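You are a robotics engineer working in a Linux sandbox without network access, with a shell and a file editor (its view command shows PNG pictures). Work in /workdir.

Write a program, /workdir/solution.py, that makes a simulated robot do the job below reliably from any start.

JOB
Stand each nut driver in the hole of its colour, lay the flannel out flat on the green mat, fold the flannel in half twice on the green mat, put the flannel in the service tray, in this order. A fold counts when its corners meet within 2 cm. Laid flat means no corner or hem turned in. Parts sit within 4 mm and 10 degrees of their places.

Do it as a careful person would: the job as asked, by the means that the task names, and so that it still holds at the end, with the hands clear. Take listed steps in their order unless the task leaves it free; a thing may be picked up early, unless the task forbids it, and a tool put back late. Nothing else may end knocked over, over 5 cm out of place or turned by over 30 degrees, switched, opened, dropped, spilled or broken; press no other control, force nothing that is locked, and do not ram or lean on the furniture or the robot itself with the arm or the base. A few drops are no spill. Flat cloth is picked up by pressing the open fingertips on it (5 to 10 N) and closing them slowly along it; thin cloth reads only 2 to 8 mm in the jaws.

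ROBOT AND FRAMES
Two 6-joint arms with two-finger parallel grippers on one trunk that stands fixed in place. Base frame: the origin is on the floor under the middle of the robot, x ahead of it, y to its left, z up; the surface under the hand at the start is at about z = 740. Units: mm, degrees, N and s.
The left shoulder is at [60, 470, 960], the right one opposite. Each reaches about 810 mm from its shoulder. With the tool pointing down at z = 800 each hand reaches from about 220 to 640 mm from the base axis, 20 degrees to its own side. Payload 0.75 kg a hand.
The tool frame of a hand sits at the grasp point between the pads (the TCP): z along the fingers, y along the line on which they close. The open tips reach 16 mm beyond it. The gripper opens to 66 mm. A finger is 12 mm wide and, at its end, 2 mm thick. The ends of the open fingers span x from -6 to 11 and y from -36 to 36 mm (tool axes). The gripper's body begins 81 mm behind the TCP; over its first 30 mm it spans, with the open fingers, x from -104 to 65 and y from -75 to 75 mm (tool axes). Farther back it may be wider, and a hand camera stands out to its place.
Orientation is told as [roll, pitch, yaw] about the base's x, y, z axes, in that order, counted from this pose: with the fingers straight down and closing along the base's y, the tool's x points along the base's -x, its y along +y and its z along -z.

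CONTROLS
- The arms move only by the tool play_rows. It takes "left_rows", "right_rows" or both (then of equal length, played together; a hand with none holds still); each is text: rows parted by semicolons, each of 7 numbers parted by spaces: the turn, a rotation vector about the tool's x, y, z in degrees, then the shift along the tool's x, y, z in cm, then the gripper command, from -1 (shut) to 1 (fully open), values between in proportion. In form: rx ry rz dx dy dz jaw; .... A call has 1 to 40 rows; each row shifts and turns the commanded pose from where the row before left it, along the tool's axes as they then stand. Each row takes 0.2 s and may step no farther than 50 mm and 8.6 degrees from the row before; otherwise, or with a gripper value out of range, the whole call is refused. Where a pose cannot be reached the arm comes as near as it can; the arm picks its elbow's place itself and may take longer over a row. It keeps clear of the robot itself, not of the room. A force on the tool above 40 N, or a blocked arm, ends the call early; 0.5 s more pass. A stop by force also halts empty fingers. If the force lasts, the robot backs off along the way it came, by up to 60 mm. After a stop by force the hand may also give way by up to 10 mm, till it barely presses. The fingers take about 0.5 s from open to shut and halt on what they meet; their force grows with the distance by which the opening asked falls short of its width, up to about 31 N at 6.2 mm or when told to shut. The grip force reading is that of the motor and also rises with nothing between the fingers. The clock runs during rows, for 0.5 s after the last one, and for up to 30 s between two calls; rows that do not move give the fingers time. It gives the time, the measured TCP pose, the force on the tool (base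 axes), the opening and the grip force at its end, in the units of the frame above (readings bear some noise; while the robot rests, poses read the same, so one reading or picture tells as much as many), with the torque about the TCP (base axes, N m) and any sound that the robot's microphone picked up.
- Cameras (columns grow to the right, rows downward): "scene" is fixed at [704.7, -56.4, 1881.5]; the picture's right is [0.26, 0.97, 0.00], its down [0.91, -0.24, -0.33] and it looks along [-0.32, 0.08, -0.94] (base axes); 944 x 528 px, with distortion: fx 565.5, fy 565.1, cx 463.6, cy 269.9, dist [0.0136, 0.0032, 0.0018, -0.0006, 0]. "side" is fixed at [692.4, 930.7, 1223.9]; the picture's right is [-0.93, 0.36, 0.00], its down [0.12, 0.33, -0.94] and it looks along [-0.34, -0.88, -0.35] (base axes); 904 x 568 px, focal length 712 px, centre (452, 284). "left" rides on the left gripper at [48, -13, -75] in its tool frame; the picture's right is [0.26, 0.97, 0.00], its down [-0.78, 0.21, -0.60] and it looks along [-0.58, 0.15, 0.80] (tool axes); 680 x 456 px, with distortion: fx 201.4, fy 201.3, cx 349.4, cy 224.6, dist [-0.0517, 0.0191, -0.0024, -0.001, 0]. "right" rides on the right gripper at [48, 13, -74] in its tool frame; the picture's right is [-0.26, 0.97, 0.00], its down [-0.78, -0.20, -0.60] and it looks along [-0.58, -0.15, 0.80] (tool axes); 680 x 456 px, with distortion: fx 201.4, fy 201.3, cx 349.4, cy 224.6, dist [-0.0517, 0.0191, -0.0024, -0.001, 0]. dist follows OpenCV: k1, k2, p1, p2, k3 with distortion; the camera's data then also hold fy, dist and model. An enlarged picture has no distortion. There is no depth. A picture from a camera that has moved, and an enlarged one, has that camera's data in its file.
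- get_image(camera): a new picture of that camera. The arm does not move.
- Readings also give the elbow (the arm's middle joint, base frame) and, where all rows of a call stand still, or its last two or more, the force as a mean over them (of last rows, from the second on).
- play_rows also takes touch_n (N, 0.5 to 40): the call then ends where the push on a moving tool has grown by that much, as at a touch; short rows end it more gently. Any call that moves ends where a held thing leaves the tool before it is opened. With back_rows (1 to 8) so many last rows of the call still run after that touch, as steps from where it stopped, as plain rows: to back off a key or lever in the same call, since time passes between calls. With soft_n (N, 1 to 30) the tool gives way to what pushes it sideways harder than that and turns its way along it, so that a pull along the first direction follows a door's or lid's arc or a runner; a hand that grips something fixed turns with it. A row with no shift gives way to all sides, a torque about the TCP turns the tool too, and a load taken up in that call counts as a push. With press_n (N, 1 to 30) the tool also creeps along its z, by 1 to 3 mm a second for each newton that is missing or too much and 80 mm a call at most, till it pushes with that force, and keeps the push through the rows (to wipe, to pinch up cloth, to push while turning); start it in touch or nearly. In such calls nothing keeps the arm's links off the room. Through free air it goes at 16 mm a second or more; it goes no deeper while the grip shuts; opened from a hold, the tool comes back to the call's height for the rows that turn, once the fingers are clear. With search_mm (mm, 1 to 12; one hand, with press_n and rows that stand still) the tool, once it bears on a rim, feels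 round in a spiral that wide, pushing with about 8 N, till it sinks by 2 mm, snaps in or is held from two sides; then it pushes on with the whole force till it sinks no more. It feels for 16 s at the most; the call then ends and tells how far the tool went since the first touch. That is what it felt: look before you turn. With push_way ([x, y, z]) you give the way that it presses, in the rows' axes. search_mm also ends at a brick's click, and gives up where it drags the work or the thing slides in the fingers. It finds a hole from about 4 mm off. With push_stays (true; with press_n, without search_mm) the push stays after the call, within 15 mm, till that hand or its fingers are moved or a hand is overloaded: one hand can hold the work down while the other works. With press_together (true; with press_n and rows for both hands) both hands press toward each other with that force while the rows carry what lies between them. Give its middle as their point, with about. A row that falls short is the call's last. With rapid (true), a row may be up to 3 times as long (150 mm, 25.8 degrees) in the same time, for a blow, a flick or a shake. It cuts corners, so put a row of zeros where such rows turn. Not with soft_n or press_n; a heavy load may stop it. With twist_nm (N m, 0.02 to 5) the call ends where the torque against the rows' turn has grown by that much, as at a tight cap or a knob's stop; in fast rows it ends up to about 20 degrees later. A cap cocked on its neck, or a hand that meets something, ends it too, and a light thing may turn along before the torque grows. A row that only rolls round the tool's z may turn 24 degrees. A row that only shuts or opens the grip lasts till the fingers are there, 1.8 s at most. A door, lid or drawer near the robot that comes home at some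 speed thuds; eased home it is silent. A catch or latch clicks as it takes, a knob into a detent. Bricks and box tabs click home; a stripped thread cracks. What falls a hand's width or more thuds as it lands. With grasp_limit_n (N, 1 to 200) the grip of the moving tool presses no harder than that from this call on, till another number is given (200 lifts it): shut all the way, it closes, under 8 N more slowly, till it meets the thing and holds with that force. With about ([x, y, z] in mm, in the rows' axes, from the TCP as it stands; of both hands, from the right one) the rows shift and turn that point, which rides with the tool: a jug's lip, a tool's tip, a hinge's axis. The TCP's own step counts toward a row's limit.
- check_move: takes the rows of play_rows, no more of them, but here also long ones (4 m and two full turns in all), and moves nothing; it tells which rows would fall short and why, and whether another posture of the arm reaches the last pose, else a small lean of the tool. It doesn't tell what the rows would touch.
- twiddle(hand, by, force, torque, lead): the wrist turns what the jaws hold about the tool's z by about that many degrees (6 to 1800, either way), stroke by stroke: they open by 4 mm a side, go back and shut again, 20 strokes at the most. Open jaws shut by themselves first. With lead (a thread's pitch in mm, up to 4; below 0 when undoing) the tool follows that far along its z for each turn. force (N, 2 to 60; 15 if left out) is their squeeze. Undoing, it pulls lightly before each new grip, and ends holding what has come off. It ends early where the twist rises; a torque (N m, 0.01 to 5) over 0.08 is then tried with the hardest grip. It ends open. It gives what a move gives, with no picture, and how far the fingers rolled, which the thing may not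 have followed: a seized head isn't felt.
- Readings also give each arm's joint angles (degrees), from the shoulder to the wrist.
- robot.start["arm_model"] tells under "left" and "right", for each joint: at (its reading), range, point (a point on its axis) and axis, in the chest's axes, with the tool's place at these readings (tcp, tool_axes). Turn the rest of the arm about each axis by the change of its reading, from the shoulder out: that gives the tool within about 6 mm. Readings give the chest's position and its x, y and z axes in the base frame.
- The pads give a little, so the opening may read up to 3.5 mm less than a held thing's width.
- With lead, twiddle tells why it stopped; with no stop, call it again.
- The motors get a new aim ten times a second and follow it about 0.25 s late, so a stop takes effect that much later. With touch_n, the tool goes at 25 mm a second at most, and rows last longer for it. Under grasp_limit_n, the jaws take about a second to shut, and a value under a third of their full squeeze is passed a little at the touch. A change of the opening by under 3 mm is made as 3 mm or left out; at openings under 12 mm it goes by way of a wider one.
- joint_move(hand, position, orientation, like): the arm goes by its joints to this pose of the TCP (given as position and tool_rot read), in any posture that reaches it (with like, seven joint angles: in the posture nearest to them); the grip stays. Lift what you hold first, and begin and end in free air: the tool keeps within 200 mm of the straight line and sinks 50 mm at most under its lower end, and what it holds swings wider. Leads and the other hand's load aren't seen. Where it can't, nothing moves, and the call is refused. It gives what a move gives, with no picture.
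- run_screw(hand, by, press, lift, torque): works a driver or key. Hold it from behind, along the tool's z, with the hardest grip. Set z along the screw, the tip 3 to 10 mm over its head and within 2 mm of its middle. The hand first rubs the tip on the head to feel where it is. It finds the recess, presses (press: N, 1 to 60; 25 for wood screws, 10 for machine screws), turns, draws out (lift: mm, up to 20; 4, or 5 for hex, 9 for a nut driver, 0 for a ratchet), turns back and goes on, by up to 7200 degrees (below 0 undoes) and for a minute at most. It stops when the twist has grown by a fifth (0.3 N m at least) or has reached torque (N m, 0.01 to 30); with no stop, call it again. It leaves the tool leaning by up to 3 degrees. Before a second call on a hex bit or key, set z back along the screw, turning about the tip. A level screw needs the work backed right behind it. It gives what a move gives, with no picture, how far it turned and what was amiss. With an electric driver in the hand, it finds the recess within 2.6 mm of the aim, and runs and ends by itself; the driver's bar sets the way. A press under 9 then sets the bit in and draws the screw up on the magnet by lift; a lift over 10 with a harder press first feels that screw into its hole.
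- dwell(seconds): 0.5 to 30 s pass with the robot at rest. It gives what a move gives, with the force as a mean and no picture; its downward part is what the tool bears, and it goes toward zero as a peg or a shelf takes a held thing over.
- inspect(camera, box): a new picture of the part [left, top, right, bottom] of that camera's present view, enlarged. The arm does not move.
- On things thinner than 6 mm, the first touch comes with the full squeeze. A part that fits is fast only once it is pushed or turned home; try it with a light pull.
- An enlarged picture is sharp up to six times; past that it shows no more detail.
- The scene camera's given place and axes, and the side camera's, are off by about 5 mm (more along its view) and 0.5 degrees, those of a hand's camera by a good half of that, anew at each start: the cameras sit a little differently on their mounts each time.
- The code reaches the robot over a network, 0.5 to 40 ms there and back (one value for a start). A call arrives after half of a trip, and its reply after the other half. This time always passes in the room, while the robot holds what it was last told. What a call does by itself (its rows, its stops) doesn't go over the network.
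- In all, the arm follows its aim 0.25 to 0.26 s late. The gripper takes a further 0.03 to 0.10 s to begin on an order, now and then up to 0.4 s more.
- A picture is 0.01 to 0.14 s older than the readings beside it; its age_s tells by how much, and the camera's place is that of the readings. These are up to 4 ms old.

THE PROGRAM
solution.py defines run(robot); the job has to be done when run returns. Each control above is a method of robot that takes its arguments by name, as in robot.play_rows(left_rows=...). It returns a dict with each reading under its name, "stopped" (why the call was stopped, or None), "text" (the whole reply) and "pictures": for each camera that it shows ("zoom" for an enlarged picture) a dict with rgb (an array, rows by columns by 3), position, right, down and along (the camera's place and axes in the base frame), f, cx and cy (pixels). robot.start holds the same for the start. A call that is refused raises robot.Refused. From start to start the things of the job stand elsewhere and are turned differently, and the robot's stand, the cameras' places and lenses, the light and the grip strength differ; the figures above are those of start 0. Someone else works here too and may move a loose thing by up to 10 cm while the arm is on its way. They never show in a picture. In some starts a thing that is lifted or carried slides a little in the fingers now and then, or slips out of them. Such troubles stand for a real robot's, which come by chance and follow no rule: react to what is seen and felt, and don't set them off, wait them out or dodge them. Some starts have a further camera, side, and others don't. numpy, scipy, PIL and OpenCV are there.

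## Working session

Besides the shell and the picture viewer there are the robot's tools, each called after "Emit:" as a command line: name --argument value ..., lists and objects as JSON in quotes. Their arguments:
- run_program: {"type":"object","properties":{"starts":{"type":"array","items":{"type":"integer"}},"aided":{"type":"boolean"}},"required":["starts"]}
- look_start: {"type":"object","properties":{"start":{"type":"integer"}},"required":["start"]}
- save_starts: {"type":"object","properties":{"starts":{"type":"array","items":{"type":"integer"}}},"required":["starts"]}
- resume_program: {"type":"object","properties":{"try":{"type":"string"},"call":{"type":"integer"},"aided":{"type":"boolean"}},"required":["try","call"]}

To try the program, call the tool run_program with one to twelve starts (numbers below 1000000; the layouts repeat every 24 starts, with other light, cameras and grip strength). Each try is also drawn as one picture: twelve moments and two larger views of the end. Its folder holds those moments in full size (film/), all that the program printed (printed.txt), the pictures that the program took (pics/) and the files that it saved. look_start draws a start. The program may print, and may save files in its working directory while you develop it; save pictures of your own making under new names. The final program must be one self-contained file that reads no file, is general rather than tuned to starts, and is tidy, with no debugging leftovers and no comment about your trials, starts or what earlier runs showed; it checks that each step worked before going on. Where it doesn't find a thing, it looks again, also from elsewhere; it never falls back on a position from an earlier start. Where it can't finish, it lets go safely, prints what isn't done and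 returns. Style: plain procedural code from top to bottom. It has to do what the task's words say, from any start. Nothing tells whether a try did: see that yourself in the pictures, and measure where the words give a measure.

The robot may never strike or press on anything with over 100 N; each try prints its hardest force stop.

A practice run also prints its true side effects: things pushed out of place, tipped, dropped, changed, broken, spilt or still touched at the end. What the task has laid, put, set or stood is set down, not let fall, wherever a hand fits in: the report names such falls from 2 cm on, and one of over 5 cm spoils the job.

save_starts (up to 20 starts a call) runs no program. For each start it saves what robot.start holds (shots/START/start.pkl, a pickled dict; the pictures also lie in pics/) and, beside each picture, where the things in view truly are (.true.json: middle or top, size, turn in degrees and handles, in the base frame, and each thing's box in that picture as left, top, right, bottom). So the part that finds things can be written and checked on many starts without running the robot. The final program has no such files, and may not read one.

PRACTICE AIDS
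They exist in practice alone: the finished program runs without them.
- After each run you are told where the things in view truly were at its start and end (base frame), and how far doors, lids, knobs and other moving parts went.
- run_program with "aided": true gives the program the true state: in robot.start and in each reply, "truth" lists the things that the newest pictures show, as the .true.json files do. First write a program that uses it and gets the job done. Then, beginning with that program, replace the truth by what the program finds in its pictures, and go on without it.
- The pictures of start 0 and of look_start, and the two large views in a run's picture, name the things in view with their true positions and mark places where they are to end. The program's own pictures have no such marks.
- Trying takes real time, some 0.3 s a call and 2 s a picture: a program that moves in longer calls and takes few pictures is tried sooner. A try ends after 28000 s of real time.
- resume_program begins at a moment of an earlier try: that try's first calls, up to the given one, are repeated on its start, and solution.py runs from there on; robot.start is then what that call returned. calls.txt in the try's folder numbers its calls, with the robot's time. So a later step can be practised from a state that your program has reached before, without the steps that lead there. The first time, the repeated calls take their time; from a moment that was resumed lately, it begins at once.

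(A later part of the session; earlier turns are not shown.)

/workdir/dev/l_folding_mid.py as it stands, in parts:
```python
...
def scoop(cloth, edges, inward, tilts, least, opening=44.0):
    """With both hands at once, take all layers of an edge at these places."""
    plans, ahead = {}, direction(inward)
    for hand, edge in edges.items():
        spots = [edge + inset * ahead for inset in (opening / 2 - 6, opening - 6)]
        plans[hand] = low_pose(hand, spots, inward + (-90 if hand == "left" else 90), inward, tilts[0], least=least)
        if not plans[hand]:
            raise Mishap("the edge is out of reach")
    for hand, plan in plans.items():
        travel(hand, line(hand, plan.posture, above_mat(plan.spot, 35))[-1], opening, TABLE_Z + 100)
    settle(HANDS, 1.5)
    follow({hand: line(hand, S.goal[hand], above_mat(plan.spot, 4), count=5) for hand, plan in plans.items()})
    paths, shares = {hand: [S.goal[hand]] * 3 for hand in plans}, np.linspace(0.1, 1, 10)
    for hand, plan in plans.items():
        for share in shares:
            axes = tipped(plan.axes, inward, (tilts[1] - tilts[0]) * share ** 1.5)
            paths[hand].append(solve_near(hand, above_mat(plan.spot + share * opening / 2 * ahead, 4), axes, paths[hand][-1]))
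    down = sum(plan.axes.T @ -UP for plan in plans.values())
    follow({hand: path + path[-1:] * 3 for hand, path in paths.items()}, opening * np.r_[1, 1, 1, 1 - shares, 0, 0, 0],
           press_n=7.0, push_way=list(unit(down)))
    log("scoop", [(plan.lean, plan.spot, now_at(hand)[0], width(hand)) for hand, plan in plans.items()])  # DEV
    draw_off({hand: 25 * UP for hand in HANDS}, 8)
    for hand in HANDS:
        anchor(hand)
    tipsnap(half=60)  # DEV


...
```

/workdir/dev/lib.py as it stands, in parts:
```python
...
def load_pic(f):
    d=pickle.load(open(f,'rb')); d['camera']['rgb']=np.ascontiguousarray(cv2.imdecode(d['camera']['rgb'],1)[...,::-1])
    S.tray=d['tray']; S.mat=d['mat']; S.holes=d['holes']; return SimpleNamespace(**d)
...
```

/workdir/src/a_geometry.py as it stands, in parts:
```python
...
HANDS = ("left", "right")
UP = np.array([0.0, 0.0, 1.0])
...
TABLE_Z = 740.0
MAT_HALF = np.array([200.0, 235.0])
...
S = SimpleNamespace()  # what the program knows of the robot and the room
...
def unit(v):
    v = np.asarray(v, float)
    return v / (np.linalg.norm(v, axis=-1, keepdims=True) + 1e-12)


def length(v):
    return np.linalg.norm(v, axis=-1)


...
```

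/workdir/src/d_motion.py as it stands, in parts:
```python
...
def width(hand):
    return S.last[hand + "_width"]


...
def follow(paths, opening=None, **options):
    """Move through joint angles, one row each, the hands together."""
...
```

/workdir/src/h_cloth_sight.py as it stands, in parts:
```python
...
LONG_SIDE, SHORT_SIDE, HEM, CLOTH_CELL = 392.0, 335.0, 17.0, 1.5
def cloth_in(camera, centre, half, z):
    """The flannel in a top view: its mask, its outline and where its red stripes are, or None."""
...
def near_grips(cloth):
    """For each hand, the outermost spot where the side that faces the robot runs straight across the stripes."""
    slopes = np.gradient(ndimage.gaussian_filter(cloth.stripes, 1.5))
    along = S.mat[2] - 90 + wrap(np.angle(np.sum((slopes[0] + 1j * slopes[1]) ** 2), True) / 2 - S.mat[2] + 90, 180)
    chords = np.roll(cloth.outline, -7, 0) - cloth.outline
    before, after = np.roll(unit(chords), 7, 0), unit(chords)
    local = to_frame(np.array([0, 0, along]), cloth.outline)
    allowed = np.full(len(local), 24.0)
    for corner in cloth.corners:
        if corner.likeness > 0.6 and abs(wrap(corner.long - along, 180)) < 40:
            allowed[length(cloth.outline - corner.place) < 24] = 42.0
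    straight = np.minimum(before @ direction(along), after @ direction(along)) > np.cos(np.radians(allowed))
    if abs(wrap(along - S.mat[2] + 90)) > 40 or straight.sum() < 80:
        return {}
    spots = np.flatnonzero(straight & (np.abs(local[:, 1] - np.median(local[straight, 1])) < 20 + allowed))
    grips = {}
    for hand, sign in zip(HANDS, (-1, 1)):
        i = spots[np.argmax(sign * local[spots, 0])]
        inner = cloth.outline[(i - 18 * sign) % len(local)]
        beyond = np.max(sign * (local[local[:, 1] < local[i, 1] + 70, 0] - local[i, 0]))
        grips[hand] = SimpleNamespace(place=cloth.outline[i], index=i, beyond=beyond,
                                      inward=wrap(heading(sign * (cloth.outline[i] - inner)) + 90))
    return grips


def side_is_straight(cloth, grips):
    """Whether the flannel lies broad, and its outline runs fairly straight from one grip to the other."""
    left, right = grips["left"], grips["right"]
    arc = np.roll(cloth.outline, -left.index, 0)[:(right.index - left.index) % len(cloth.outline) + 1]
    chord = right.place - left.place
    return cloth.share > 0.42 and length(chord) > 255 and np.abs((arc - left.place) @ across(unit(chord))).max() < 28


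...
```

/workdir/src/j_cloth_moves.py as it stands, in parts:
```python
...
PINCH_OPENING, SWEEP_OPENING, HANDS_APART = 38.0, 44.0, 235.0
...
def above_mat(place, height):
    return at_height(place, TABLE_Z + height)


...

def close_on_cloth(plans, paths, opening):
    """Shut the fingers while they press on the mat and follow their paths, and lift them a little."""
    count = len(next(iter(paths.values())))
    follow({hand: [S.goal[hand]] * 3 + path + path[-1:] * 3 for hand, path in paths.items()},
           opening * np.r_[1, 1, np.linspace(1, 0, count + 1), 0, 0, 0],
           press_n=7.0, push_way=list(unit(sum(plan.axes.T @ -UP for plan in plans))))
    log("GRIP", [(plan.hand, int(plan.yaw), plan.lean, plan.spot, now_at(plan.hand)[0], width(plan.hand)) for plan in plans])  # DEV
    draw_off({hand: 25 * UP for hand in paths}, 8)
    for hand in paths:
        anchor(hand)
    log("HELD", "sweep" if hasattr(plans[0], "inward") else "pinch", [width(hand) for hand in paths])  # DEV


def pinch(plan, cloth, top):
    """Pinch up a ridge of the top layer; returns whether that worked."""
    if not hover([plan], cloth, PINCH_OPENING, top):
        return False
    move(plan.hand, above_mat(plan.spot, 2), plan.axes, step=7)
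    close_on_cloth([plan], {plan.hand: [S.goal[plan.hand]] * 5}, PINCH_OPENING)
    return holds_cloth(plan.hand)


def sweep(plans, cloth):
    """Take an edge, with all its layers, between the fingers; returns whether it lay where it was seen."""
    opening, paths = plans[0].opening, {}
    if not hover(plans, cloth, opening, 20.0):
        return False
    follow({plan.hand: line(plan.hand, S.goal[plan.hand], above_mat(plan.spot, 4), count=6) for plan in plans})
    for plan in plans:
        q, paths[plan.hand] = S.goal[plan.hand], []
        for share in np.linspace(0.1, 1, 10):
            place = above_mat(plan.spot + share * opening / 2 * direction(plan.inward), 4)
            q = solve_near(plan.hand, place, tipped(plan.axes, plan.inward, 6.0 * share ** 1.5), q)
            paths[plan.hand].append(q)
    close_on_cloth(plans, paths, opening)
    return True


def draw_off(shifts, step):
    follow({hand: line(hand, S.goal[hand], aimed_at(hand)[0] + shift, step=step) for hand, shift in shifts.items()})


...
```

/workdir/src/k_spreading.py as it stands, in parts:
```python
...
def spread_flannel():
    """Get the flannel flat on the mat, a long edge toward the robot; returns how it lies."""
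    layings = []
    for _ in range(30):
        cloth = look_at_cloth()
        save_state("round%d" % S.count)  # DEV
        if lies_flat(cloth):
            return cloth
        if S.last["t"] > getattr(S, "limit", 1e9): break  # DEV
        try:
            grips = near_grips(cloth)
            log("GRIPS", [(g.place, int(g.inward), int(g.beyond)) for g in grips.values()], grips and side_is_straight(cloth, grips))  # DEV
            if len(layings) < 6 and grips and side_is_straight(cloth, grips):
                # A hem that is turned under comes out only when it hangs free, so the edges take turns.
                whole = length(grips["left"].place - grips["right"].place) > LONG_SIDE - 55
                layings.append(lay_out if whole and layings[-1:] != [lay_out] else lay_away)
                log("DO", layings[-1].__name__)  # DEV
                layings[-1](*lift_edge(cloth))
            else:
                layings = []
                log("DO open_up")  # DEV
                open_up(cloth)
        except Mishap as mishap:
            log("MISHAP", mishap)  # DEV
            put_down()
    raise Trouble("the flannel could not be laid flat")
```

```bash
cd /workdir; cat src/y_dev.py dev/m5.py dev/m6.py dev/mk.sh dev/sl.sh dev/rounds.py dev/pick.py dev/t44.py dev/build.py; cat src/b_cameras.py
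```

```text
#DEVFILE
np.set_printoptions(precision=1, suppress=True, linewidth=250)
T0 = time.time(); S.debug = None; S.size = 0
def log(*a):
    with open("log.txt", "a") as f: print(*a, file=f)
def report(hands, n, options, stopped):
    r = S.last
    log("[%4.0f %6.1f] n%d" % (time.time() - T0, r["t"], n), {k: v for k, v in options.items() if k != "push_way"} or "",
        *["| %s %s e%s q%s F%s w%.1f g%.0f" % (h[0], now_at(h)[0], now_at(h)[0] - aimed_at(h)[0], S.reading[h].round().astype(int), np.round(r[h + "_ft_force"]).astype(int), width(h), r[h + "_grasp_force"]) for h in hands], stopped or "")
    if stopped or "search_mm" in options: log("      TEXT", " ".join(l for l in r["text"].split("\n") if not l.startswith(("left_", "right_", "chest", "t:")))[:500])
def save_state(name):
    pickle.dump({k: v for k, v in vars(S).items() if k not in ("robot",)}, open(name + ".pkl", "wb"))
    log("STATE", name, "t", S.last["t"])
def load_state(robot, path):
    S.grip = {}; vars(S).update(pickle.load(open(path, "rb"))); S.robot = robot
def keep(name, obj): pickle.dump(obj, open(name + ".pkl", "wb"))
def show(name, rgb): cv2.imwrite(name + ".jpg", np.clip(rgb, 0, 255).astype(np.uint8)[..., ::-1])


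def record(name, camera):
    S.count = getattr(S, "count", 0) + 1
    c = dict(camera); c["rgb"] = cv2.imencode(".jpg", camera["rgb"][..., ::-1], [cv2.IMWRITE_JPEG_QUALITY, 96])[1]
    keep("c%03d_%s" % (S.count, name), dict(camera=c, truth=getattr(S, "truth", None), tray=S.tray, mat=getattr(S, "mat", None), holes=S.holes,
         tool={h: now_at(h, TCP) for h in HANDS}, held=getattr(S, "held", None), t=S.last["t"]))
    log("   pic c%03d_%s" % (S.count, name))




def describe(cloth):
    t = [o for o in (S.truth or []) if o["name"] == "flannel" and "own_corners" in o]
    if t: log("TRUTH", np.array(t[0]["own_corners"]).astype(int).tolist(), {k: v for k, v in t[0].items() if k in ("lies_open", "top_z", "foot_top_z", "folds")})
    if cloth is None: return log("no cloth")
    log("cloth share %.2f" % cloth.share, [(*c.place.round().astype(int).tolist(), int(c.angle), round(float(c.likeness), 2)) for c in cloth.corners])
    im = cloth.view.copy(); cell = lambda p: tuple(int(round(v)) for v in ((np.asarray(p)[:2] - cloth.origin) / CLOTH_CELL)[::-1])
    for p in cloth.outline[::2]: cv2.circle(im, cell(p), 0, (255, 0, 255), -1)
    for c in cloth.corners:
        cv2.circle(im, cell(c.place), 4, (255, 255, 255), 1)
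        if c.likeness > 0.3: cv2.line(im, cell(c.place), cell(c.place + 40 * c.likeness * direction(c.long)), (0, 255, 255), 2)
    for k, p in enumerate(t[0]["own_corners"] if t else []): cv2.putText(im, str(k), tuple(np.add(cell(p), (-4, 4)).tolist()), 0, 0.45, (0, 0, 255), 2)
    show("v%03d" % S.count, im)
def snap(name="side"):
    try: r = S.robot.get_image(camera=name)
    except Exception as e: name = "scene"; r = S.robot.get_image(camera=name)
    show("s%03d_%.0f_%s" % (S.count, S.last["t"], name), r["pictures"][name]["rgb"])
    t = [o for o in (r.get("truth") or []) if o["name"] == "flannel" and "own_corners" in o]
    if t and 0: log("HANG", (max(now_at(h)[0][2] for h in HANDS if S.opening[h] == 0) - np.array(t[0]["own_corners"])[:, 2]).astype(int) if min(S.opening.values()) == 0 else "")
def true_corners():
    return np.array([o for o in S.truth if o["name"] == "flannel" and "own_corners" in o][0]["own_corners"], float)
def take_over(robot, path):
    load_state(robot, path); note(robot.start); S.goal = dict(S.reading)
    for h in HANDS:
        S.command[h] = read_pose(robot.start, h); S.opening[h] = 0.0 if width(h) < 12 else FULLY_OPEN; S.adrift[h] = True; S.lead[h] = np.zeros(6); anchor(h)
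def variant(first):
    import os
    k = max(int(n[:3]) for n in os.listdir('/workdir/runs') if n[:3].isdigit()); log("VARIANT", os.getcwd(), k, k - first)
    return k - first
def tell(tag):
    take_close_up("scene", mat_corners(70)); c = true_corners(); d = c[:, None] - c
    log("TRUTH", tag, c.astype(int).tolist(), "3d %.0f xy %.0f" % (length(d).max(), length(d[..., :2]).max()), [o["top_z"] for o in S.truth if o["name"] == "flannel"])
def zsnap(points):
    r = S.robot.get_image(camera="side")["pictures"]["side"]; p = project(r, points); c = p.mean(0); h = np.abs(p - c).max()
    z = S.robot.inspect(camera="side", box=[int(c[0] - h), int(c[1] - h * .6), int(c[0] + h), int(c[1] + h * .6)])
    show("h%03d_%.0f" % (S.count, S.last["t"]), z["pictures"]["zoom"]["rgb"])
def truth_now():
    S.truth = S.robot.get_image(camera="scene")["truth"]; return true_corners()
def lay_test(variants):
    span = S.span; x0 = max(230 - S.mat[0], -200); st = lambda x, h: abreast(from_frame(S.mat, [x0 + x, 190 + span - 382]), span, h)
    c = truth_now(); free = np.argsort(c[:, 2])[:2]; free = free[np.argsort(-c[free, 1])]
    for name, course, opts in variants:
        glide([st(100, 370)]); glide([st(0, 340), st(*course[0])]); set_opening(HANDS, 0.0, 8)
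        hang = (truth_now()[free] - [S.mat[0] + x0, 0, 740])[:, [0, 2]].ravel().astype(int)
        paths = {hand: [] for hand in HANDS}
        for x, h in course[1:]:
            for hand in HANDS: paths[hand].append(solve_near(hand, st(x, h)[hand], aimed_at(hand)[1], (paths[hand] or [S.goal[hand]])[-1]))
        stop = follow(paths, **opts)
        glide([st(290, 110)], step=18); a = truth_now()[free]; describe(cloth_on_table())
        log("LAID", name, stop or "", hang, "->", (a[:, 0] - S.mat[0] - x0).astype(int))
    return st, free
def ridge_test(spot, opening, press, rows, tilt=0.0, limit=None, lift=45):
    hand = "right"; plan = low_pose(hand, [spot], 0.0, 90.0, tilt)
    travel(hand, line(hand, plan.posture, above_mat(spot, 35))[-1], opening, 800); settle([hand], 2.0)
    move(hand, above_mat(spot, 3), plan.axes, step=7); before = truth_now()
    follow({hand: [S.goal[hand]] * (rows + 4)}, np.r_[opening, opening, np.linspace(opening, 0, rows + 1), 0], press_n=press, push_way=list(plan.axes.T @ -UP))
    w = width(hand); mid = truth_now()
    move(hand, aimed_at(hand)[0] + 25 * UP, step=8); anchor(hand); move(hand, above_mat(spot, lift), step=10)
    log("RIDGE", opening, press, rows, "w", w, width(hand), "shift y on closing", (mid - before)[:, 1], "lifted", (truth_now() - before)[:, 1]); zsnap(square_round(spot, 110, 770))
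def tent_test(course, tilt=30, height=22, press=7.0):
    hand = "right"; strip = look_at_cloth(); corners = four_corners(strip); spot = corners.mean(0); way = heading(corners[[0, 3]].mean(0) - corners[[1, 2]].mean(0))
    c = truth_now(); log("TRUTH", c.astype(int).tolist(), "centre err", spot[1] - c[:, 1].mean(), "way", way)
    plan = low_pose(hand, [spot], way - 90)
    hover(plan, strip, 66.0, 15.0); move(hand, above_mat(spot, 3), plan.axes, step=7)
    close_on_cloth(plan, [S.goal[hand]] * 8, np.linspace(66, 0, 9))
    glide([{hand: above_mat(spot, 200)}], step=16); log("UP", (truth_now() - now_at(hand)[0]).astype(int).tolist()); zsnap(square_round(spot, 130, 840))
    st = lambda y, h: {hand: above_mat(from_frame(S.mat, [-52, y]), h)}
    glide([st(*course[0])], {hand: S.mat[2]}); set_opening([hand], 0.0, 3); log("AT", (truth_now() - now_at(hand)[0]).astype(int).tolist())
    for y, h in course[1:]:
        glide([st(y, h)], {hand: S.mat[2]}, step=20); log("AT", (truth_now() - at_height(now_at(hand)[0], 740)).astype(int).tolist()); zsnap(square_round(now_at(hand)[0] - [0, 60, 0], 130, 790))
    end = from_frame(S.mat, [-52, course[-1][0] + 30]); way = S.mat[2] + 90
    lead_end(hand, end, way, height, tilt); zsnap(square_round(now_at(hand)[0] - [0, 60, 0], 130, 790))
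    lead_end(hand, end + 28 * direction(way), way, height + 8, tilt - 10, 64.0); draw_off({hand: 60 * UP}, 15)
    look_at_cloth(); tell("fold2"); zsnap(square_round(end - [0, 60], 130, 760))
def tipsnap(hands=HANDS, half=45):
    for hand in hands:
        p, a = now_at(hand); cam = take_close_up(hand, p + np.array([[0, -half, -half], [0, half, -half], [0, half, half * .6], [0, -half, half * .6]]) @ a.T); show("h%03d_%s" % (S.count, hand), cam["rgb"])
    c = truth_now(); log("TIPS", *[(c[np.argmin(length(c - now_at(h)[0] + [0, 0, -3]))] - now_at(h)[0]).astype(int) for h in hands], [width(h) for h in hands])
def grip_test(variants, hand="left", pair=(0, 3), far=(1, 2), side=-90, inset=28):
    for name, tilts, opening, lean, press in variants:
        c = truth_now(); low = min(pair, key=lambda k: c[k, 2]); way = heading(c[far[0]] - c[low]); ahead = direction(way)
        edge = c[low, :2] + inset * direction(way + side); edge += min(0, (c[sum(pair) - low, :2] - c[low, :2]) @ ahead) * ahead
        yaw = facing(hand, edge, way + 90); out = 1 if abs(wrap(yaw - bearing(hand, edge))) <= 90 else -1
        axes = lambda t: tipped(tool_axes(yaw, out * lean), way, t); spot = edge + (opening / 2 - 6) * ahead
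        q = nearest_posture(hand, postures(hand, above_mat(spot, 30), axes(tilts[0]), TIP, 0.5))
        travel(hand, q, opening, 780); settle([hand], 1.5); move(hand, above_mat(spot, 4), step=7)
        n = 10; path = [S.goal[hand]]; ws = np.linspace(opening, 0, n + 1)
        for w, t in zip(ws[1:], np.interp(np.arange(1, n + 1) / n, np.linspace(0, 1, len(tilts)), tilts)):
            path.append(solve_near(hand, above_mat(spot + (opening - w) / 2 * ahead, 4), axes(t), path[-1]))
        follow({hand: path[:1] * 2 + path + path[-1:] * 3}, np.r_[opening, opening, ws, 0, 0, 0], press_n=press, push_way=list(axes(tilts[0]).T @ -UP))
        w0 = width(hand); p, a = now_at(hand); t_end = np.degrees(np.arcsin(a[2, 1])); c1 = truth_now()
        move(hand, aimed_at(hand)[0] + 25 * UP, step=8); anchor(hand); move(hand, above_mat(edge + 20 * ahead, 60), step=10)
        c2 = truth_now(); tip = now_at(hand)[0]; rel = lambda v: np.r_[v[:2] @ ahead, v[2]].astype(int).tolist()
        log("GRIP", name, tilts, opening, lean, press, "w %.1f %.1f" % (w0, width(hand)), "tilt end %.1f" % t_end, "closed", rel(c1[low] - p), rel(c1[sum(pair) - low] - p), "lifted", rel(c2[low] - tip), rel(c2[sum(pair) - low] - tip), "far moved", rel(c1[far[0]] - c[far[0]]))
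        p, a = now_at(hand); show("h%03d_%s" % (S.count, name), take_close_up(hand, p + np.array([[0, -50, -50], [0, 50, -50], [0, 50, 30], [0, -50, 30]]) @ a.T)["rgb"])
        move(hand, above_mat(edge + 8 * ahead, 14), step=12); set_opening([hand], 50.0); draw_off({hand: 40 * UP}, 14)
def pat_test(hand, offsets, press=8.0, rows=5):
    for dx, dy in offsets:
        c = truth_now(); spot = c[np.argmax(c[:, 2]), :2] + [dx, dy]; q = reaching(hand, above_mat(spot, 2), 0); plan = SimpleNamespace(posture=q, axes=tool_pose(hand, q)[1])
        travel(hand, line(hand, plan.posture, above_mat(spot, 40))[-1], 0.0, 790); settle([hand], 2.0); move(hand, above_mat(spot, 8), step=8)
        follow({hand: [S.goal[hand]] * rows}, press_n=press, push_way=list(plan.axes.T @ -UP)); m = truth_now(); z = now_at(hand)[0][2]
        draw_off({hand: 45 * UP}, 12); anchor(hand); log("PAT", dx, dy, "z %.0f" % z, c[:, 2], m[:, 2], truth_now().astype(int).tolist())
        p, a = now_at(hand); show("h%03d_pat" % S.count, take_close_up(hand, square_round(spot, 45, 750))["rgb"])
def film_test(tilts, opening, lean=32, press=7.0, hand="left", pair=(0, 3), far=(1, 2), side=-90, inset=22, depth=None, steps=6):
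    c = truth_now(); low = min(pair, key=lambda k: c[k, 2]); way = heading(c[far[0]] - c[low]); ahead = direction(way)
    edge = c[low, :2] + inset * direction(way + side); yaw = facing(hand, edge, way + 90); out = 1 if abs(wrap(yaw - bearing(hand, edge))) <= 90 else -1
    axes = lambda t: tipped(tool_axes(yaw, out * lean), way, t); depth = opening - 6 if depth is None else depth
    def pose(share):
        t = np.interp(share, np.linspace(0, 1, len(tilts)), tilts); w = opening * (1 - share)
        return above_mat(edge + (-6 + share * (depth + 6) + w / 2 * direction(t)[0]) * ahead, 2 + w / 2 * direction(t)[1]), axes(t)
    q = nearest_posture(hand, postures(hand, pose(0)[0] + 25 * UP, pose(0)[1], TIP, 0.5))
    travel(hand, q, opening, 780); settle([hand], 1.5); move(hand, pose(0)[0], step=7); rel = lambda v: np.r_[v[:2] @ ahead, v[2]].astype(int).tolist()
    for k in range(steps):
        shares = (k + np.arange(1, 3) / 2) / steps; path = [S.goal[hand]]; drop = (S.goal[hand] is S.reading[hand]) * (now_at(hand)[0][2] - pose(k / steps)[0][2])
        for s in shares: path.append(solve_near(hand, pose(s)[0] + drop * UP, pose(s)[1], path[-1]))
        follow({hand: path[:1] * (2 * (k == 0)) + path[1:] + path[-1:] * (2 * (k == steps - 1))}, np.r_[[opening] * (2 * (k == 0)), opening * (1 - shares), [0] * (2 * (k == steps - 1))], press_n=press, push_way=list(pose(0)[1].T @ -UP))
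        p, a = now_at(hand); c1 = truth_now(); o = p - width(hand) / 2 * a[:, 1] * np.sign(a[:2, 1] @ ahead)
        log("FILM", tilts, k, "w %.1f" % width(hand), "outer", rel(o - above_mat(edge, 0)), rel(c1[low] - o), rel(c1[sum(pair) - low] - o))
        show("h%03d_%d" % (S.count, tilts[0]), take_close_up(hand, p + np.array([[0, -45, -35], [0, 45, -35], [0, 45, 25], [0, -45, 25]]) @ a.T)["rgb"])
    move(hand, aimed_at(hand)[0] + 25 * UP, step=8); anchor(hand); move(hand, above_mat(edge + 25 * ahead, 50), step=10)
    p, a = now_at(hand); c1 = truth_now(); log("FILM lifted", width(hand), rel(c1[low] - p), rel(c1[sum(pair) - low] - p))
    show("h%03d_%d" % (S.count, tilts[0]), take_close_up(hand, p + np.array([[0, -45, -35], [0, 45, -35], [0, 45, 25], [0, -45, 25]]) @ a.T)["rgb"])
def topsnap(centre, half=115, z=748):
    cam = take_close_up("scene", square_round(centre, half, z)); show("h%03d_top" % S.count, top_view(cam, centre[:2], half, z, 0.4)[0]); log("TOP", S.count, centre, true_corners().astype(int).tolist())
def pairs(tag):
    c = true_corners(); d = c[:, None] - c; o = np.argsort(length(d[0])); p = [(0, o[1]), tuple(o[2:])]
    log("PAIRS", tag, *["3d %.0f xy %.0f" % (length(c[a] - c[b]), length((c[a] - c[b])[:2])) for a, b in p])
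def run(robot):
    begin(robot); survey(); save_state("surveyed")
    try:
        stand_drivers(); save_state("stood")
        S.limit = S.last["t"] + 420
        cloth = spread_flannel(); save_state("flat"); print("flat at", S.last["t"])
        strip = fold_over(cloth, FIRST_FOLD); pairs("fold1"); fold_over(turn_strip(strip), SECOND_FOLD); snap(); stow_flannel(); tell("end"); print("done")
    except Exception as e:
        import traceback; log(traceback.format_exc()); print("EXC", repr(e)[:100])
def run(robot):
    begin(robot); survey(); S.standing = set(S.holes); save_state("stood")
    try:
        S.limit = S.last["t"] + 420
        cloth = spread_flannel(); save_state("flat"); print("flat at", S.last["t"])
        strip = fold_over(cloth, FIRST_FOLD); pairs("fold1"); fold_over(turn_strip(strip), SECOND_FOLD); snap(); print("done")
    except Exception as e:
        import traceback; log(traceback.format_exc()); print("EXC", repr(e)[:100])
#!/bin/bash
# mk.sh RUN STATE 'python body' : build a resume main
cd /workdir; python3 dev/res.py $1 $2
{ echo "def run(robot):"; echo "    load_state(robot, '/workdir/runs/$1/$2.pkl'); note(robot.start); S.limit = 1e9"; echo "    try:"; echo "$3" | sed 's/^/        /'; echo "    except Exception as e:"; echo "        import traceback; log(traceback.format_exc()); print('EXC', repr(e)[:100])"; } > dev/m_tmp.py
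python3 dev/build.py dev/m_tmp.py
#!/bin/bash
# sl.sh RUNNO starts... : short spreading log
r=$1; shift
for s in "$@"; do echo "== $s"; awk '/STATE stood/{f=1} f' /workdir/runs/${r}_start$s/log.txt | grep -a "^DO\|^MISHAP\|^SPAN\|HELD.*False\|^slide\|STATE round\|STATE f\|^flat.*share \(0.9\|1\)\|short$\|passed its\|^TRUTH fold\|^MOVED\|Error\|^Mishap\|^Trouble" | sed 's/STATE round\([0-9]*\) t \([0-9]*\).*/#\1@\2/; s/^DO //; s/\(SPAN [0-9]*\).*/\1/; s/^\[ *[0-9]* *\([0-9]*\).*fell short/short@\1/; s/^\[ *[0-9]* *\([0-9]*\).*passed its.*/FORCE@\1/; s/^ *TEXT.*//; s/array//; s/  */ /g' | cut -c1-110 | tr '\n' ';'; echo; done
# rounds.py RUNNO w starts... : top views of the rounds, one row per start
exec(open('/workdir/dev/lib.py').read())
r,w=sys.argv[1],int(sys.argv[2]); rows=[]; cols=1900//w
for s in sys.argv[3:]:
    d='/workdir/runs/%s_start%s/'%(r,s); ns=sorted(int(os.path.basename(f)[5:-4]) for f in glob.glob(d+'round*.pkl'))
    fs=[d+'v%03d.jpg'%n for n in ns][1:]; ims=[(cv2.imread(f)[65:-65,65:-50,::-1],s+' '+f[-7:-4]) for f in fs if os.path.exists(f)]
    if os.environ.get('PACK') is None:
        while len(ims)%cols: ims.append((np.zeros_like(ims[0][0]),''))
    rows+=ims
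montage([i for i,_ in rows],cols,w,labels=[l for _,l in rows])
# pick.py cols w RUN_start:lo-hi ... : all saved pictures with counts in these ranges
exec(open('/workdir/dev/lib.py').read())
cols,w=int(sys.argv[1]),int(sys.argv[2]); ims=[]; box=eval(os.environ.get('BOX','None'))
for a in sys.argv[3:]:
    r,rng=a.split(':'); lo,hi=map(int,rng.split('-')); d='/workdir/runs/%s_start%s/'%tuple(r.split('_'))
    fs=sorted([f for p in os.environ.get('PATS','s*_*.jpg v*.jpg h*.jpg').split() for f in glob.glob(d+p) if lo<=int(os.path.basename(f)[1:4])<=hi],key=lambda f:(int(os.path.basename(f)[1:4]),os.path.basename(f)[0]!='v',f))
    for f in fs:
        i=cv2.imread(f)[...,::-1]; n=os.path.basename(f)
        i=i[65:-65,65:-50] if n[0]=='v' else i if n[0]=='h' else i[box[1]:box[3],box[0]:box[2]] if box else i[:450,180:700]
        ims.append((i,r[4:]+' '+n[:8]))
montage([i for i,_ in ims],cols,w,labels=[l for _,l in ims])
exec(open('/workdir/dev/lib.py').read())
ims=[];labs=[]
for a in sys.argv[1:]:
    r,s,n=a.split('_'); p=load_pic('/workdir/runs/%s_start%s/c%03d_scenez.pkl'%(r,s,int(n)))
    t=[o for o in (p.truth or []) if o['name']=='flannel' and 'own_corners' in o]
    if t: print(a,(np.array(t[0]['own_corners'])-np.r_[S.mat[:2],740]).astype(int).tolist(),t[0].get('lies_open'),t[0]['top_z'])
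    ims.append(top_view(p.camera,S.mat[:2],(225,250),743,0.8)[0]); labs.append(a)
montage(ims,int(os.environ.get('COLS',3)),int(os.environ.get('W',600)),labels=labs)
import glob,sys,re
# build.py [main.py] -> dev build ; build.py final -> final build
final=len(sys.argv)>1 and sys.argv[1]=='final'
main='/workdir/src/z_run.py' if final or len(sys.argv)<2 else sys.argv[1]
out=''
for f in sorted(glob.glob('/workdir/src/[a-y]_*.py'))+[main]:
    t=open(f).read()
    if final:
        if t.startswith('#DEVFILE'): continue
        t=''.join(l for l in t.splitlines(True) if not l.rstrip().endswith('# DEV'))
    out+=t
out=out.rstrip()+'\n'
compile(out,'solution.py','exec'); open('/workdir/solution.py','w').write(out); print(len(out.splitlines()),'lines')
# ---------------------------------------------------------------- cameras

def project(camera, points):
    d = np.asarray(points, float) - camera["position"]
    depth = np.maximum(d @ camera["along"], 1e-3)
    x, y = d @ camera["right"] / depth, d @ camera["down"] / depth
    k = camera.get("dist")
    if k is not None:
        r2 = np.minimum(x * x + y * y, 9.0)
        gain = 1 + k[0] * r2 + k[1] * r2 ** 2 + k[4] * r2 ** 3
        x, y = (x * gain + 2 * k[2] * x * y + k[3] * (r2 + 2 * x * x),
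                y * gain + k[2] * (r2 + 2 * y * y) + 2 * k[3] * x * y)
    return np.stack([camera["cx"] + camera["f"] * x,
                     camera["cy"] + camera.get("fy", camera["f"]) * y], -1)


def sight_lines(camera, pixels):
    lens = np.array([[camera["f"], 0, camera["cx"]],
                     [0, camera.get("fy", camera["f"]), camera["cy"]], [0, 0, 1]])
    dist = np.zeros(5) if camera.get("dist") is None else np.asarray(camera["dist"], float)
    xy = cv2.undistortPointsIter(np.asarray(pixels, float).reshape(-1, 1, 2), lens, dist,
                                 None, None, (3, 30, 1e-6)).reshape(-1, 2)
    return unit(xy[:, :1] * camera["right"] + xy[:, 1:] * camera["down"] + camera["along"])


def meet_level(origin, rays, z):
    """Where sight lines meet a level plane; those that miss it end far away."""
    return origin + rays * ((origin[2] - z) / np.maximum(-rays[..., 2:], 1e-3))


def in_picture(camera, points, border=2):
    pixels = project(camera, points)
    height, width = camera["rgb"].shape[:2]
    return np.all((pixels > border) & (pixels < np.array([width, height]) - 1 - border), -1)


def sample(image, pixels):
    grid = np.clip(np.asarray(pixels, np.float32), -9, 9999)
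    values = cv2.remap(image, grid.reshape(len(grid), -1, 2), None, cv2.INTER_LINEAR)
    return values.reshape(grid.shape[:-1] + image.shape[2:])


def top_view(camera, centre, half, z, cell=1.0):
    """The picture laid on a level plane: colours, places and validity, indexed by x, y."""
    half = np.broadcast_to(half, 2)
    xs, ys = (centre[i] + np.arange(-half[i], half[i] + cell / 2, cell) for i in (0, 1))
    places = at_height(np.stack(np.meshgrid(xs, ys, indexing="ij"), -1), z)
    image = camera["rgb"].astype(np.float32)
    blur = 0.4 * cell * camera["f"] / length(at_height(centre, z) - camera["position"])
    if blur > 0.5:
        image = cv2.GaussianBlur(image, (0, 0), blur)
    return sample(image, project(camera, places)), places[..., :2], in_picture(camera, places)


def tint(rgb):
    """Red and blue against green, on a log scale: free of the brightness."""
    level = np.log(np.asarray(rgb, np.float32) + 8)
    return np.stack([level[..., 0] - level[..., 1], level[..., 2] - level[..., 1]], -1)


def shifted(camera, rotation, shift):
    moved = dict(camera, position=rotation @ camera["position"] + shift)
    for key in ("right", "down", "along"):
        moved[key] = rotation @ camera[key]
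    return moved


def camera_error(name, reading, model, mount):
    """The rigid motion from a camera's given pose to its true one."""
    if name not in HANDS:
        rotation, given = turned(mount[3:]), S.lens[name]["position"]
        return rotation, given + mount[:3] - rotation @ given
    given, given_axes = tool_pose(name, reading, S.lens[name]["position"], AS_READ)
    place, axes = tool_pose(name, reading, S.lens[name]["position"] + mount[:3], model)
    rotation = axes @ turned(mount[3:]) @ given_axes.T
    return rotation, place - rotation @ given


def corrected(name, picture, reading):
    return shifted(picture, *camera_error(name, reading, S.model.get(name), S.mount[name]))


def camera_at(name, q=None):
    """A camera as it truly stands, with its arm at these joint angles."""
    if name not in HANDS:
        return corrected(name, S.lens[name], None)
    place, axes = tool_pose(name, q, TCP, AS_READ)
    return corrected(name, shifted(S.lens[name], axes, place), q)


def take_picture(name):
    picture = S.robot.get_image(camera=name)["pictures"][name]
    record(name, corrected(name, picture, S.reading.get(name)))  # DEV
    return corrected(name, picture, S.reading.get(name))


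def take_close_up(name, points):
    """An enlarged picture that holds these points, as far as the camera sees them."""
    camera = camera_at(name, S.reading.get(name))
    size = np.array(camera["rgb"].shape[1::-1], float)
    pixels = np.clip(project(camera, points), 0, size)
    low, high = pixels.min(0), pixels.max(0)
    half = np.maximum((high - low) / 2, size / 14)
    middle = np.clip((low + high) / 2, half, size - half)
    box = [int(round(v)) for v in np.r_[middle - half, middle + half]]
    reply = S.robot.inspect(camera=name, box=box)
    S.truth = reply.get("truth")  # DEV
    record(name + "z", corrected(name, reply["pictures"]["zoom"], S.reading.get(name)))  # DEV
    return corrected(name, reply["pictures"]["zoom"], S.reading.get(name))


def square_round(centre, half, z):
    return at_height(centre[:2] + half * np.array([[-1, -1], [1, -1], [1, 1], [-1, 1]]), z)
```

```bash
cd /workdir; cp -r src dev/src_1015; python3 - <<'E'
import re
p='src/j_cloth_moves.py'; t=open(p).read()
t=t.replace('''def close_on_cloth(plans, paths, opening):
    """Shut the fingers while they press on the mat and follow their paths, and lift them a little."""
    count = len(next(iter(paths.values())))
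    follow({hand: [S.goal[hand]] * 3 + path + path[-1:] * 3 for hand, path in paths.items()},
           opening * np.r_[1, 1, np.linspace(1, 0, count + 1), 0, 0, 0],
           press_n=7.0, push_way=list(unit(sum(plan.axes.T @ -UP for plan in plans))))
''','''def close_on_cloth(plans, paths, openings):
    """Shut the fingers while they press on the mat and follow their paths, and lift them a little."""
    follow(paths, openings, press_n=7.0, push_way=list(unit(sum(plan.axes.T @ -UP for plan in plans))))
''')
t=t.replace('''    draw_off({hand: 25 * UP for hand in paths}, 8)''','''    draw_off({hand: 38 * UP for hand in paths}, 9)''')
t=t.replace('''    close_on_cloth([plan], {plan.hand: [S.goal[plan.hand]] * 5}, PINCH_OPENING)''','''    close_on_cloth([plan], {plan.hand: [S.goal[plan.hand]] * 8}, PINCH_OPENING * np.r_[1, np.linspace(1, 0, 6), 0])''')
t=t.replace('''    opening, paths = plans[0].opening, {}
''','''    opening, paths = plans[0].opening, {}
    shares = np.r_[0, 0, np.linspace(0, 0.7, 8), 1, 1, 1, 1, 1]  # a last small step would leave the grip weak
''')
t=t.replace('''        for share in np.linspace(0.1, 1, 10):
            place = above_mat(plan.spot + share''','''        for share in shares:
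            place = above_mat(plan.spot + share''')
t=t.replace('''    close_on_cloth(plans, paths, opening)
''','''    close_on_cloth(plans, paths, opening * (1 - shares))
''')
t=t.replace('''[width(hand) for hand in paths])  # DEV''','''[(width(hand), int(S.last[hand + "_grasp_force"])) for hand in paths])  # DEV''')
open(p,'w').write(t)
p='src/h_cloth_sight.py'; t=open(p).read()
t=t.replace('''    for hand, sign in zip(HANDS, (-1, 1)):
        i = spots[np.argmax(sign * local[spots, 0])]
''','''    for hand, sign, inset in zip(HANDS, (-1, 1), (4, 7)):
        i = (spots[np.argmax(sign * local[spots, 0])] - sign * inset) % len(local)
''')
t=t.replace('length(chord) > 255','length(chord) > 235')
open(p,'w').write(t)
p='src/k_spreading.py'; t=open(p).read()
t=t.replace('> LONG_SIDE - 55','> LONG_SIDE - 77')
open(p,'w').write(t)
E
cat dev/lib.py dev/res.py; ls runs | cut -c1-3 | uniq | tr '\n' ' '; ls runs/*/c*_scenez.pkl | wc -l; grep -a "SPAN" runs/074_start*/log.txt | awk '{printf "%d ", $2}'
```

```text
import glob, json, sys
import os; os.path.exists("/workdir/dev/v.jpg") and os.remove("/workdir/dev/v.jpg")
for f in sorted(glob.glob('/workdir/src/[a-y]_*.py')): exec(compile(open(f).read(), f, 'exec'))
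np.set_printoptions(precision=1, suppress=True, linewidth=200)
def read_pose0(r,h): return np.array(r[h+'_position'],float), Rotation.from_euler('xyz',r[h+'_tool_rot'],degrees=True).as_matrix()@FINGERS_DOWN
def blank(st):
    S.offset={h:np.zeros(6) for h in HANDS}; S.mount={n:np.zeros(6) for n in HANDS+('scene',)}
    S.scene_place=st['pictures']['scene']['position']; S.tray=None; S.work_centre=np.array([450.,0]); S.holes={}
    S.lens_place={}
    for h in HANDS:
        p,R=read_pose0(st,h); S.lens_place[h]=R.T@(st['pictures'][h]['position']-p)
def truth_of(s):
    tj=json.load(open(f'/workdir/shots/{s}/pics/000_scene.true.json'))['things']
    T=np.array([o for o in tj if o['name']=='service tray' and 'centre' in o][0]['centre']); return T,np.array([T[0]+27,T[1]-410,740.])
def blank(st):
    class R: start=st
    begin(R)

def load_pic(f):
    d=pickle.load(open(f,'rb')); d['camera']['rgb']=np.ascontiguousarray(cv2.imdecode(d['camera']['rgb'],1)[...,::-1])
    S.tray=d['tray']; S.mat=d['mat']; S.holes=d['holes']; return SimpleNamespace(**d)
def montage(ims,cols,w,out='/workdir/dev/v.jpg',labels=None):
    ims=[cv2.resize(np.clip(i,0,255).astype(np.uint8)[...,::-1].copy(),(w,int(i.shape[0]*w/i.shape[1])),interpolation=cv2.INTER_AREA) for i in ims]
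    for i,l in zip(ims,labels or []): cv2.putText(i,str(l),(4,14),0,.45,(255,255,255),1)
    h=max(i.shape[0] for i in ims); ims=[np.vstack([i,np.zeros((h-i.shape[0],w,3),np.uint8)]) for i in ims]
    while len(ims)%cols: ims.append(np.zeros((h,w,3),np.uint8))
    cv2.imwrite(out,np.vstack([np.hstack(ims[i:i+cols]) for i in range(0,len(ims),cols)]),[cv2.IMWRITE_JPEG_QUALITY,88])
#!/usr/bin/env python3
# res.py RUN STATE -> call number
import sys,re,pickle
run,st=sys.argv[1:3]
t=[l.split()[-1] for l in open(f'/workdir/runs/{run}/log.txt') if l.startswith('STATE '+st+' ')][-1]
print(t,[l.split()[0] for l in open(f'/workdir/runs/{run}/calls.txt') if re.match(r'\d+ '+re.escape(t)+' s',l)])
003 004 005 006 007 008 009 010 011 012 013 014 015 016 017 018 019 020 021 022 023 024 025 026 027 028 029 030 031 032 033 034 035 036 037 038 039 040 041 042 043 044 045 046 047 048 049 050 051 052 053 054 055 056 057 058 059 060 061 062 063 064 065 066 067 068 069 070 071 072 073 074 1545
304 303 277 320 366 332 267 362 346 333 362 288 340 387 385 362 364 329 328 378 378 379 381 376 371 366 396 394 385 377 330 391 366 377 342 345 367 338 328 373 343 
```

```bash
cd /workdir; cat > dev/t45.py <<'E'
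exec(open('/workdir/dev/lib.py').read())
def log(*a): pass
out=[]
for d in sorted(glob.glob('/workdir/runs/0[3-9]*_start*')):
    if not os.path.exists(d+'/log.txt'): continue
    lines=open(d+'/log.txt',errors='ignore').read().split('\n'); last=None
    for l in lines:
        m=re.search(r'pic (c\d+_scenez)',l)
        if m: last=m.group(1)
        m=re.match(r'cloth share ([\d.]+)',l)
        if m and float(m.group(1))>0.93 and last and os.path.exists(d+'/'+last+'.pkl'):
            p=load_pic(d+'/'+last+'.pkl'); t=[o for o in (p.truth or []) if o['name']=='flannel' and 'own_corners' in o]
            if not t or t[0]['top_z']>800: continue
            c=cloth_in(p.camera,S.mat[:2],MAT_HALF+130,TABLE_Z+3)
            out.append((d[-14:].split('/')[-1]+' '+last[1:4],c,t[0],S.mat,S.tray))
pickle.dump(out,open('/workdir/dev/flats.pkl','wb')); print(len(out))
E
time python3 dev/t45.py
```

```text
70
real	0m5.073s
user	0m4.218s
sys	0m1.029s
```

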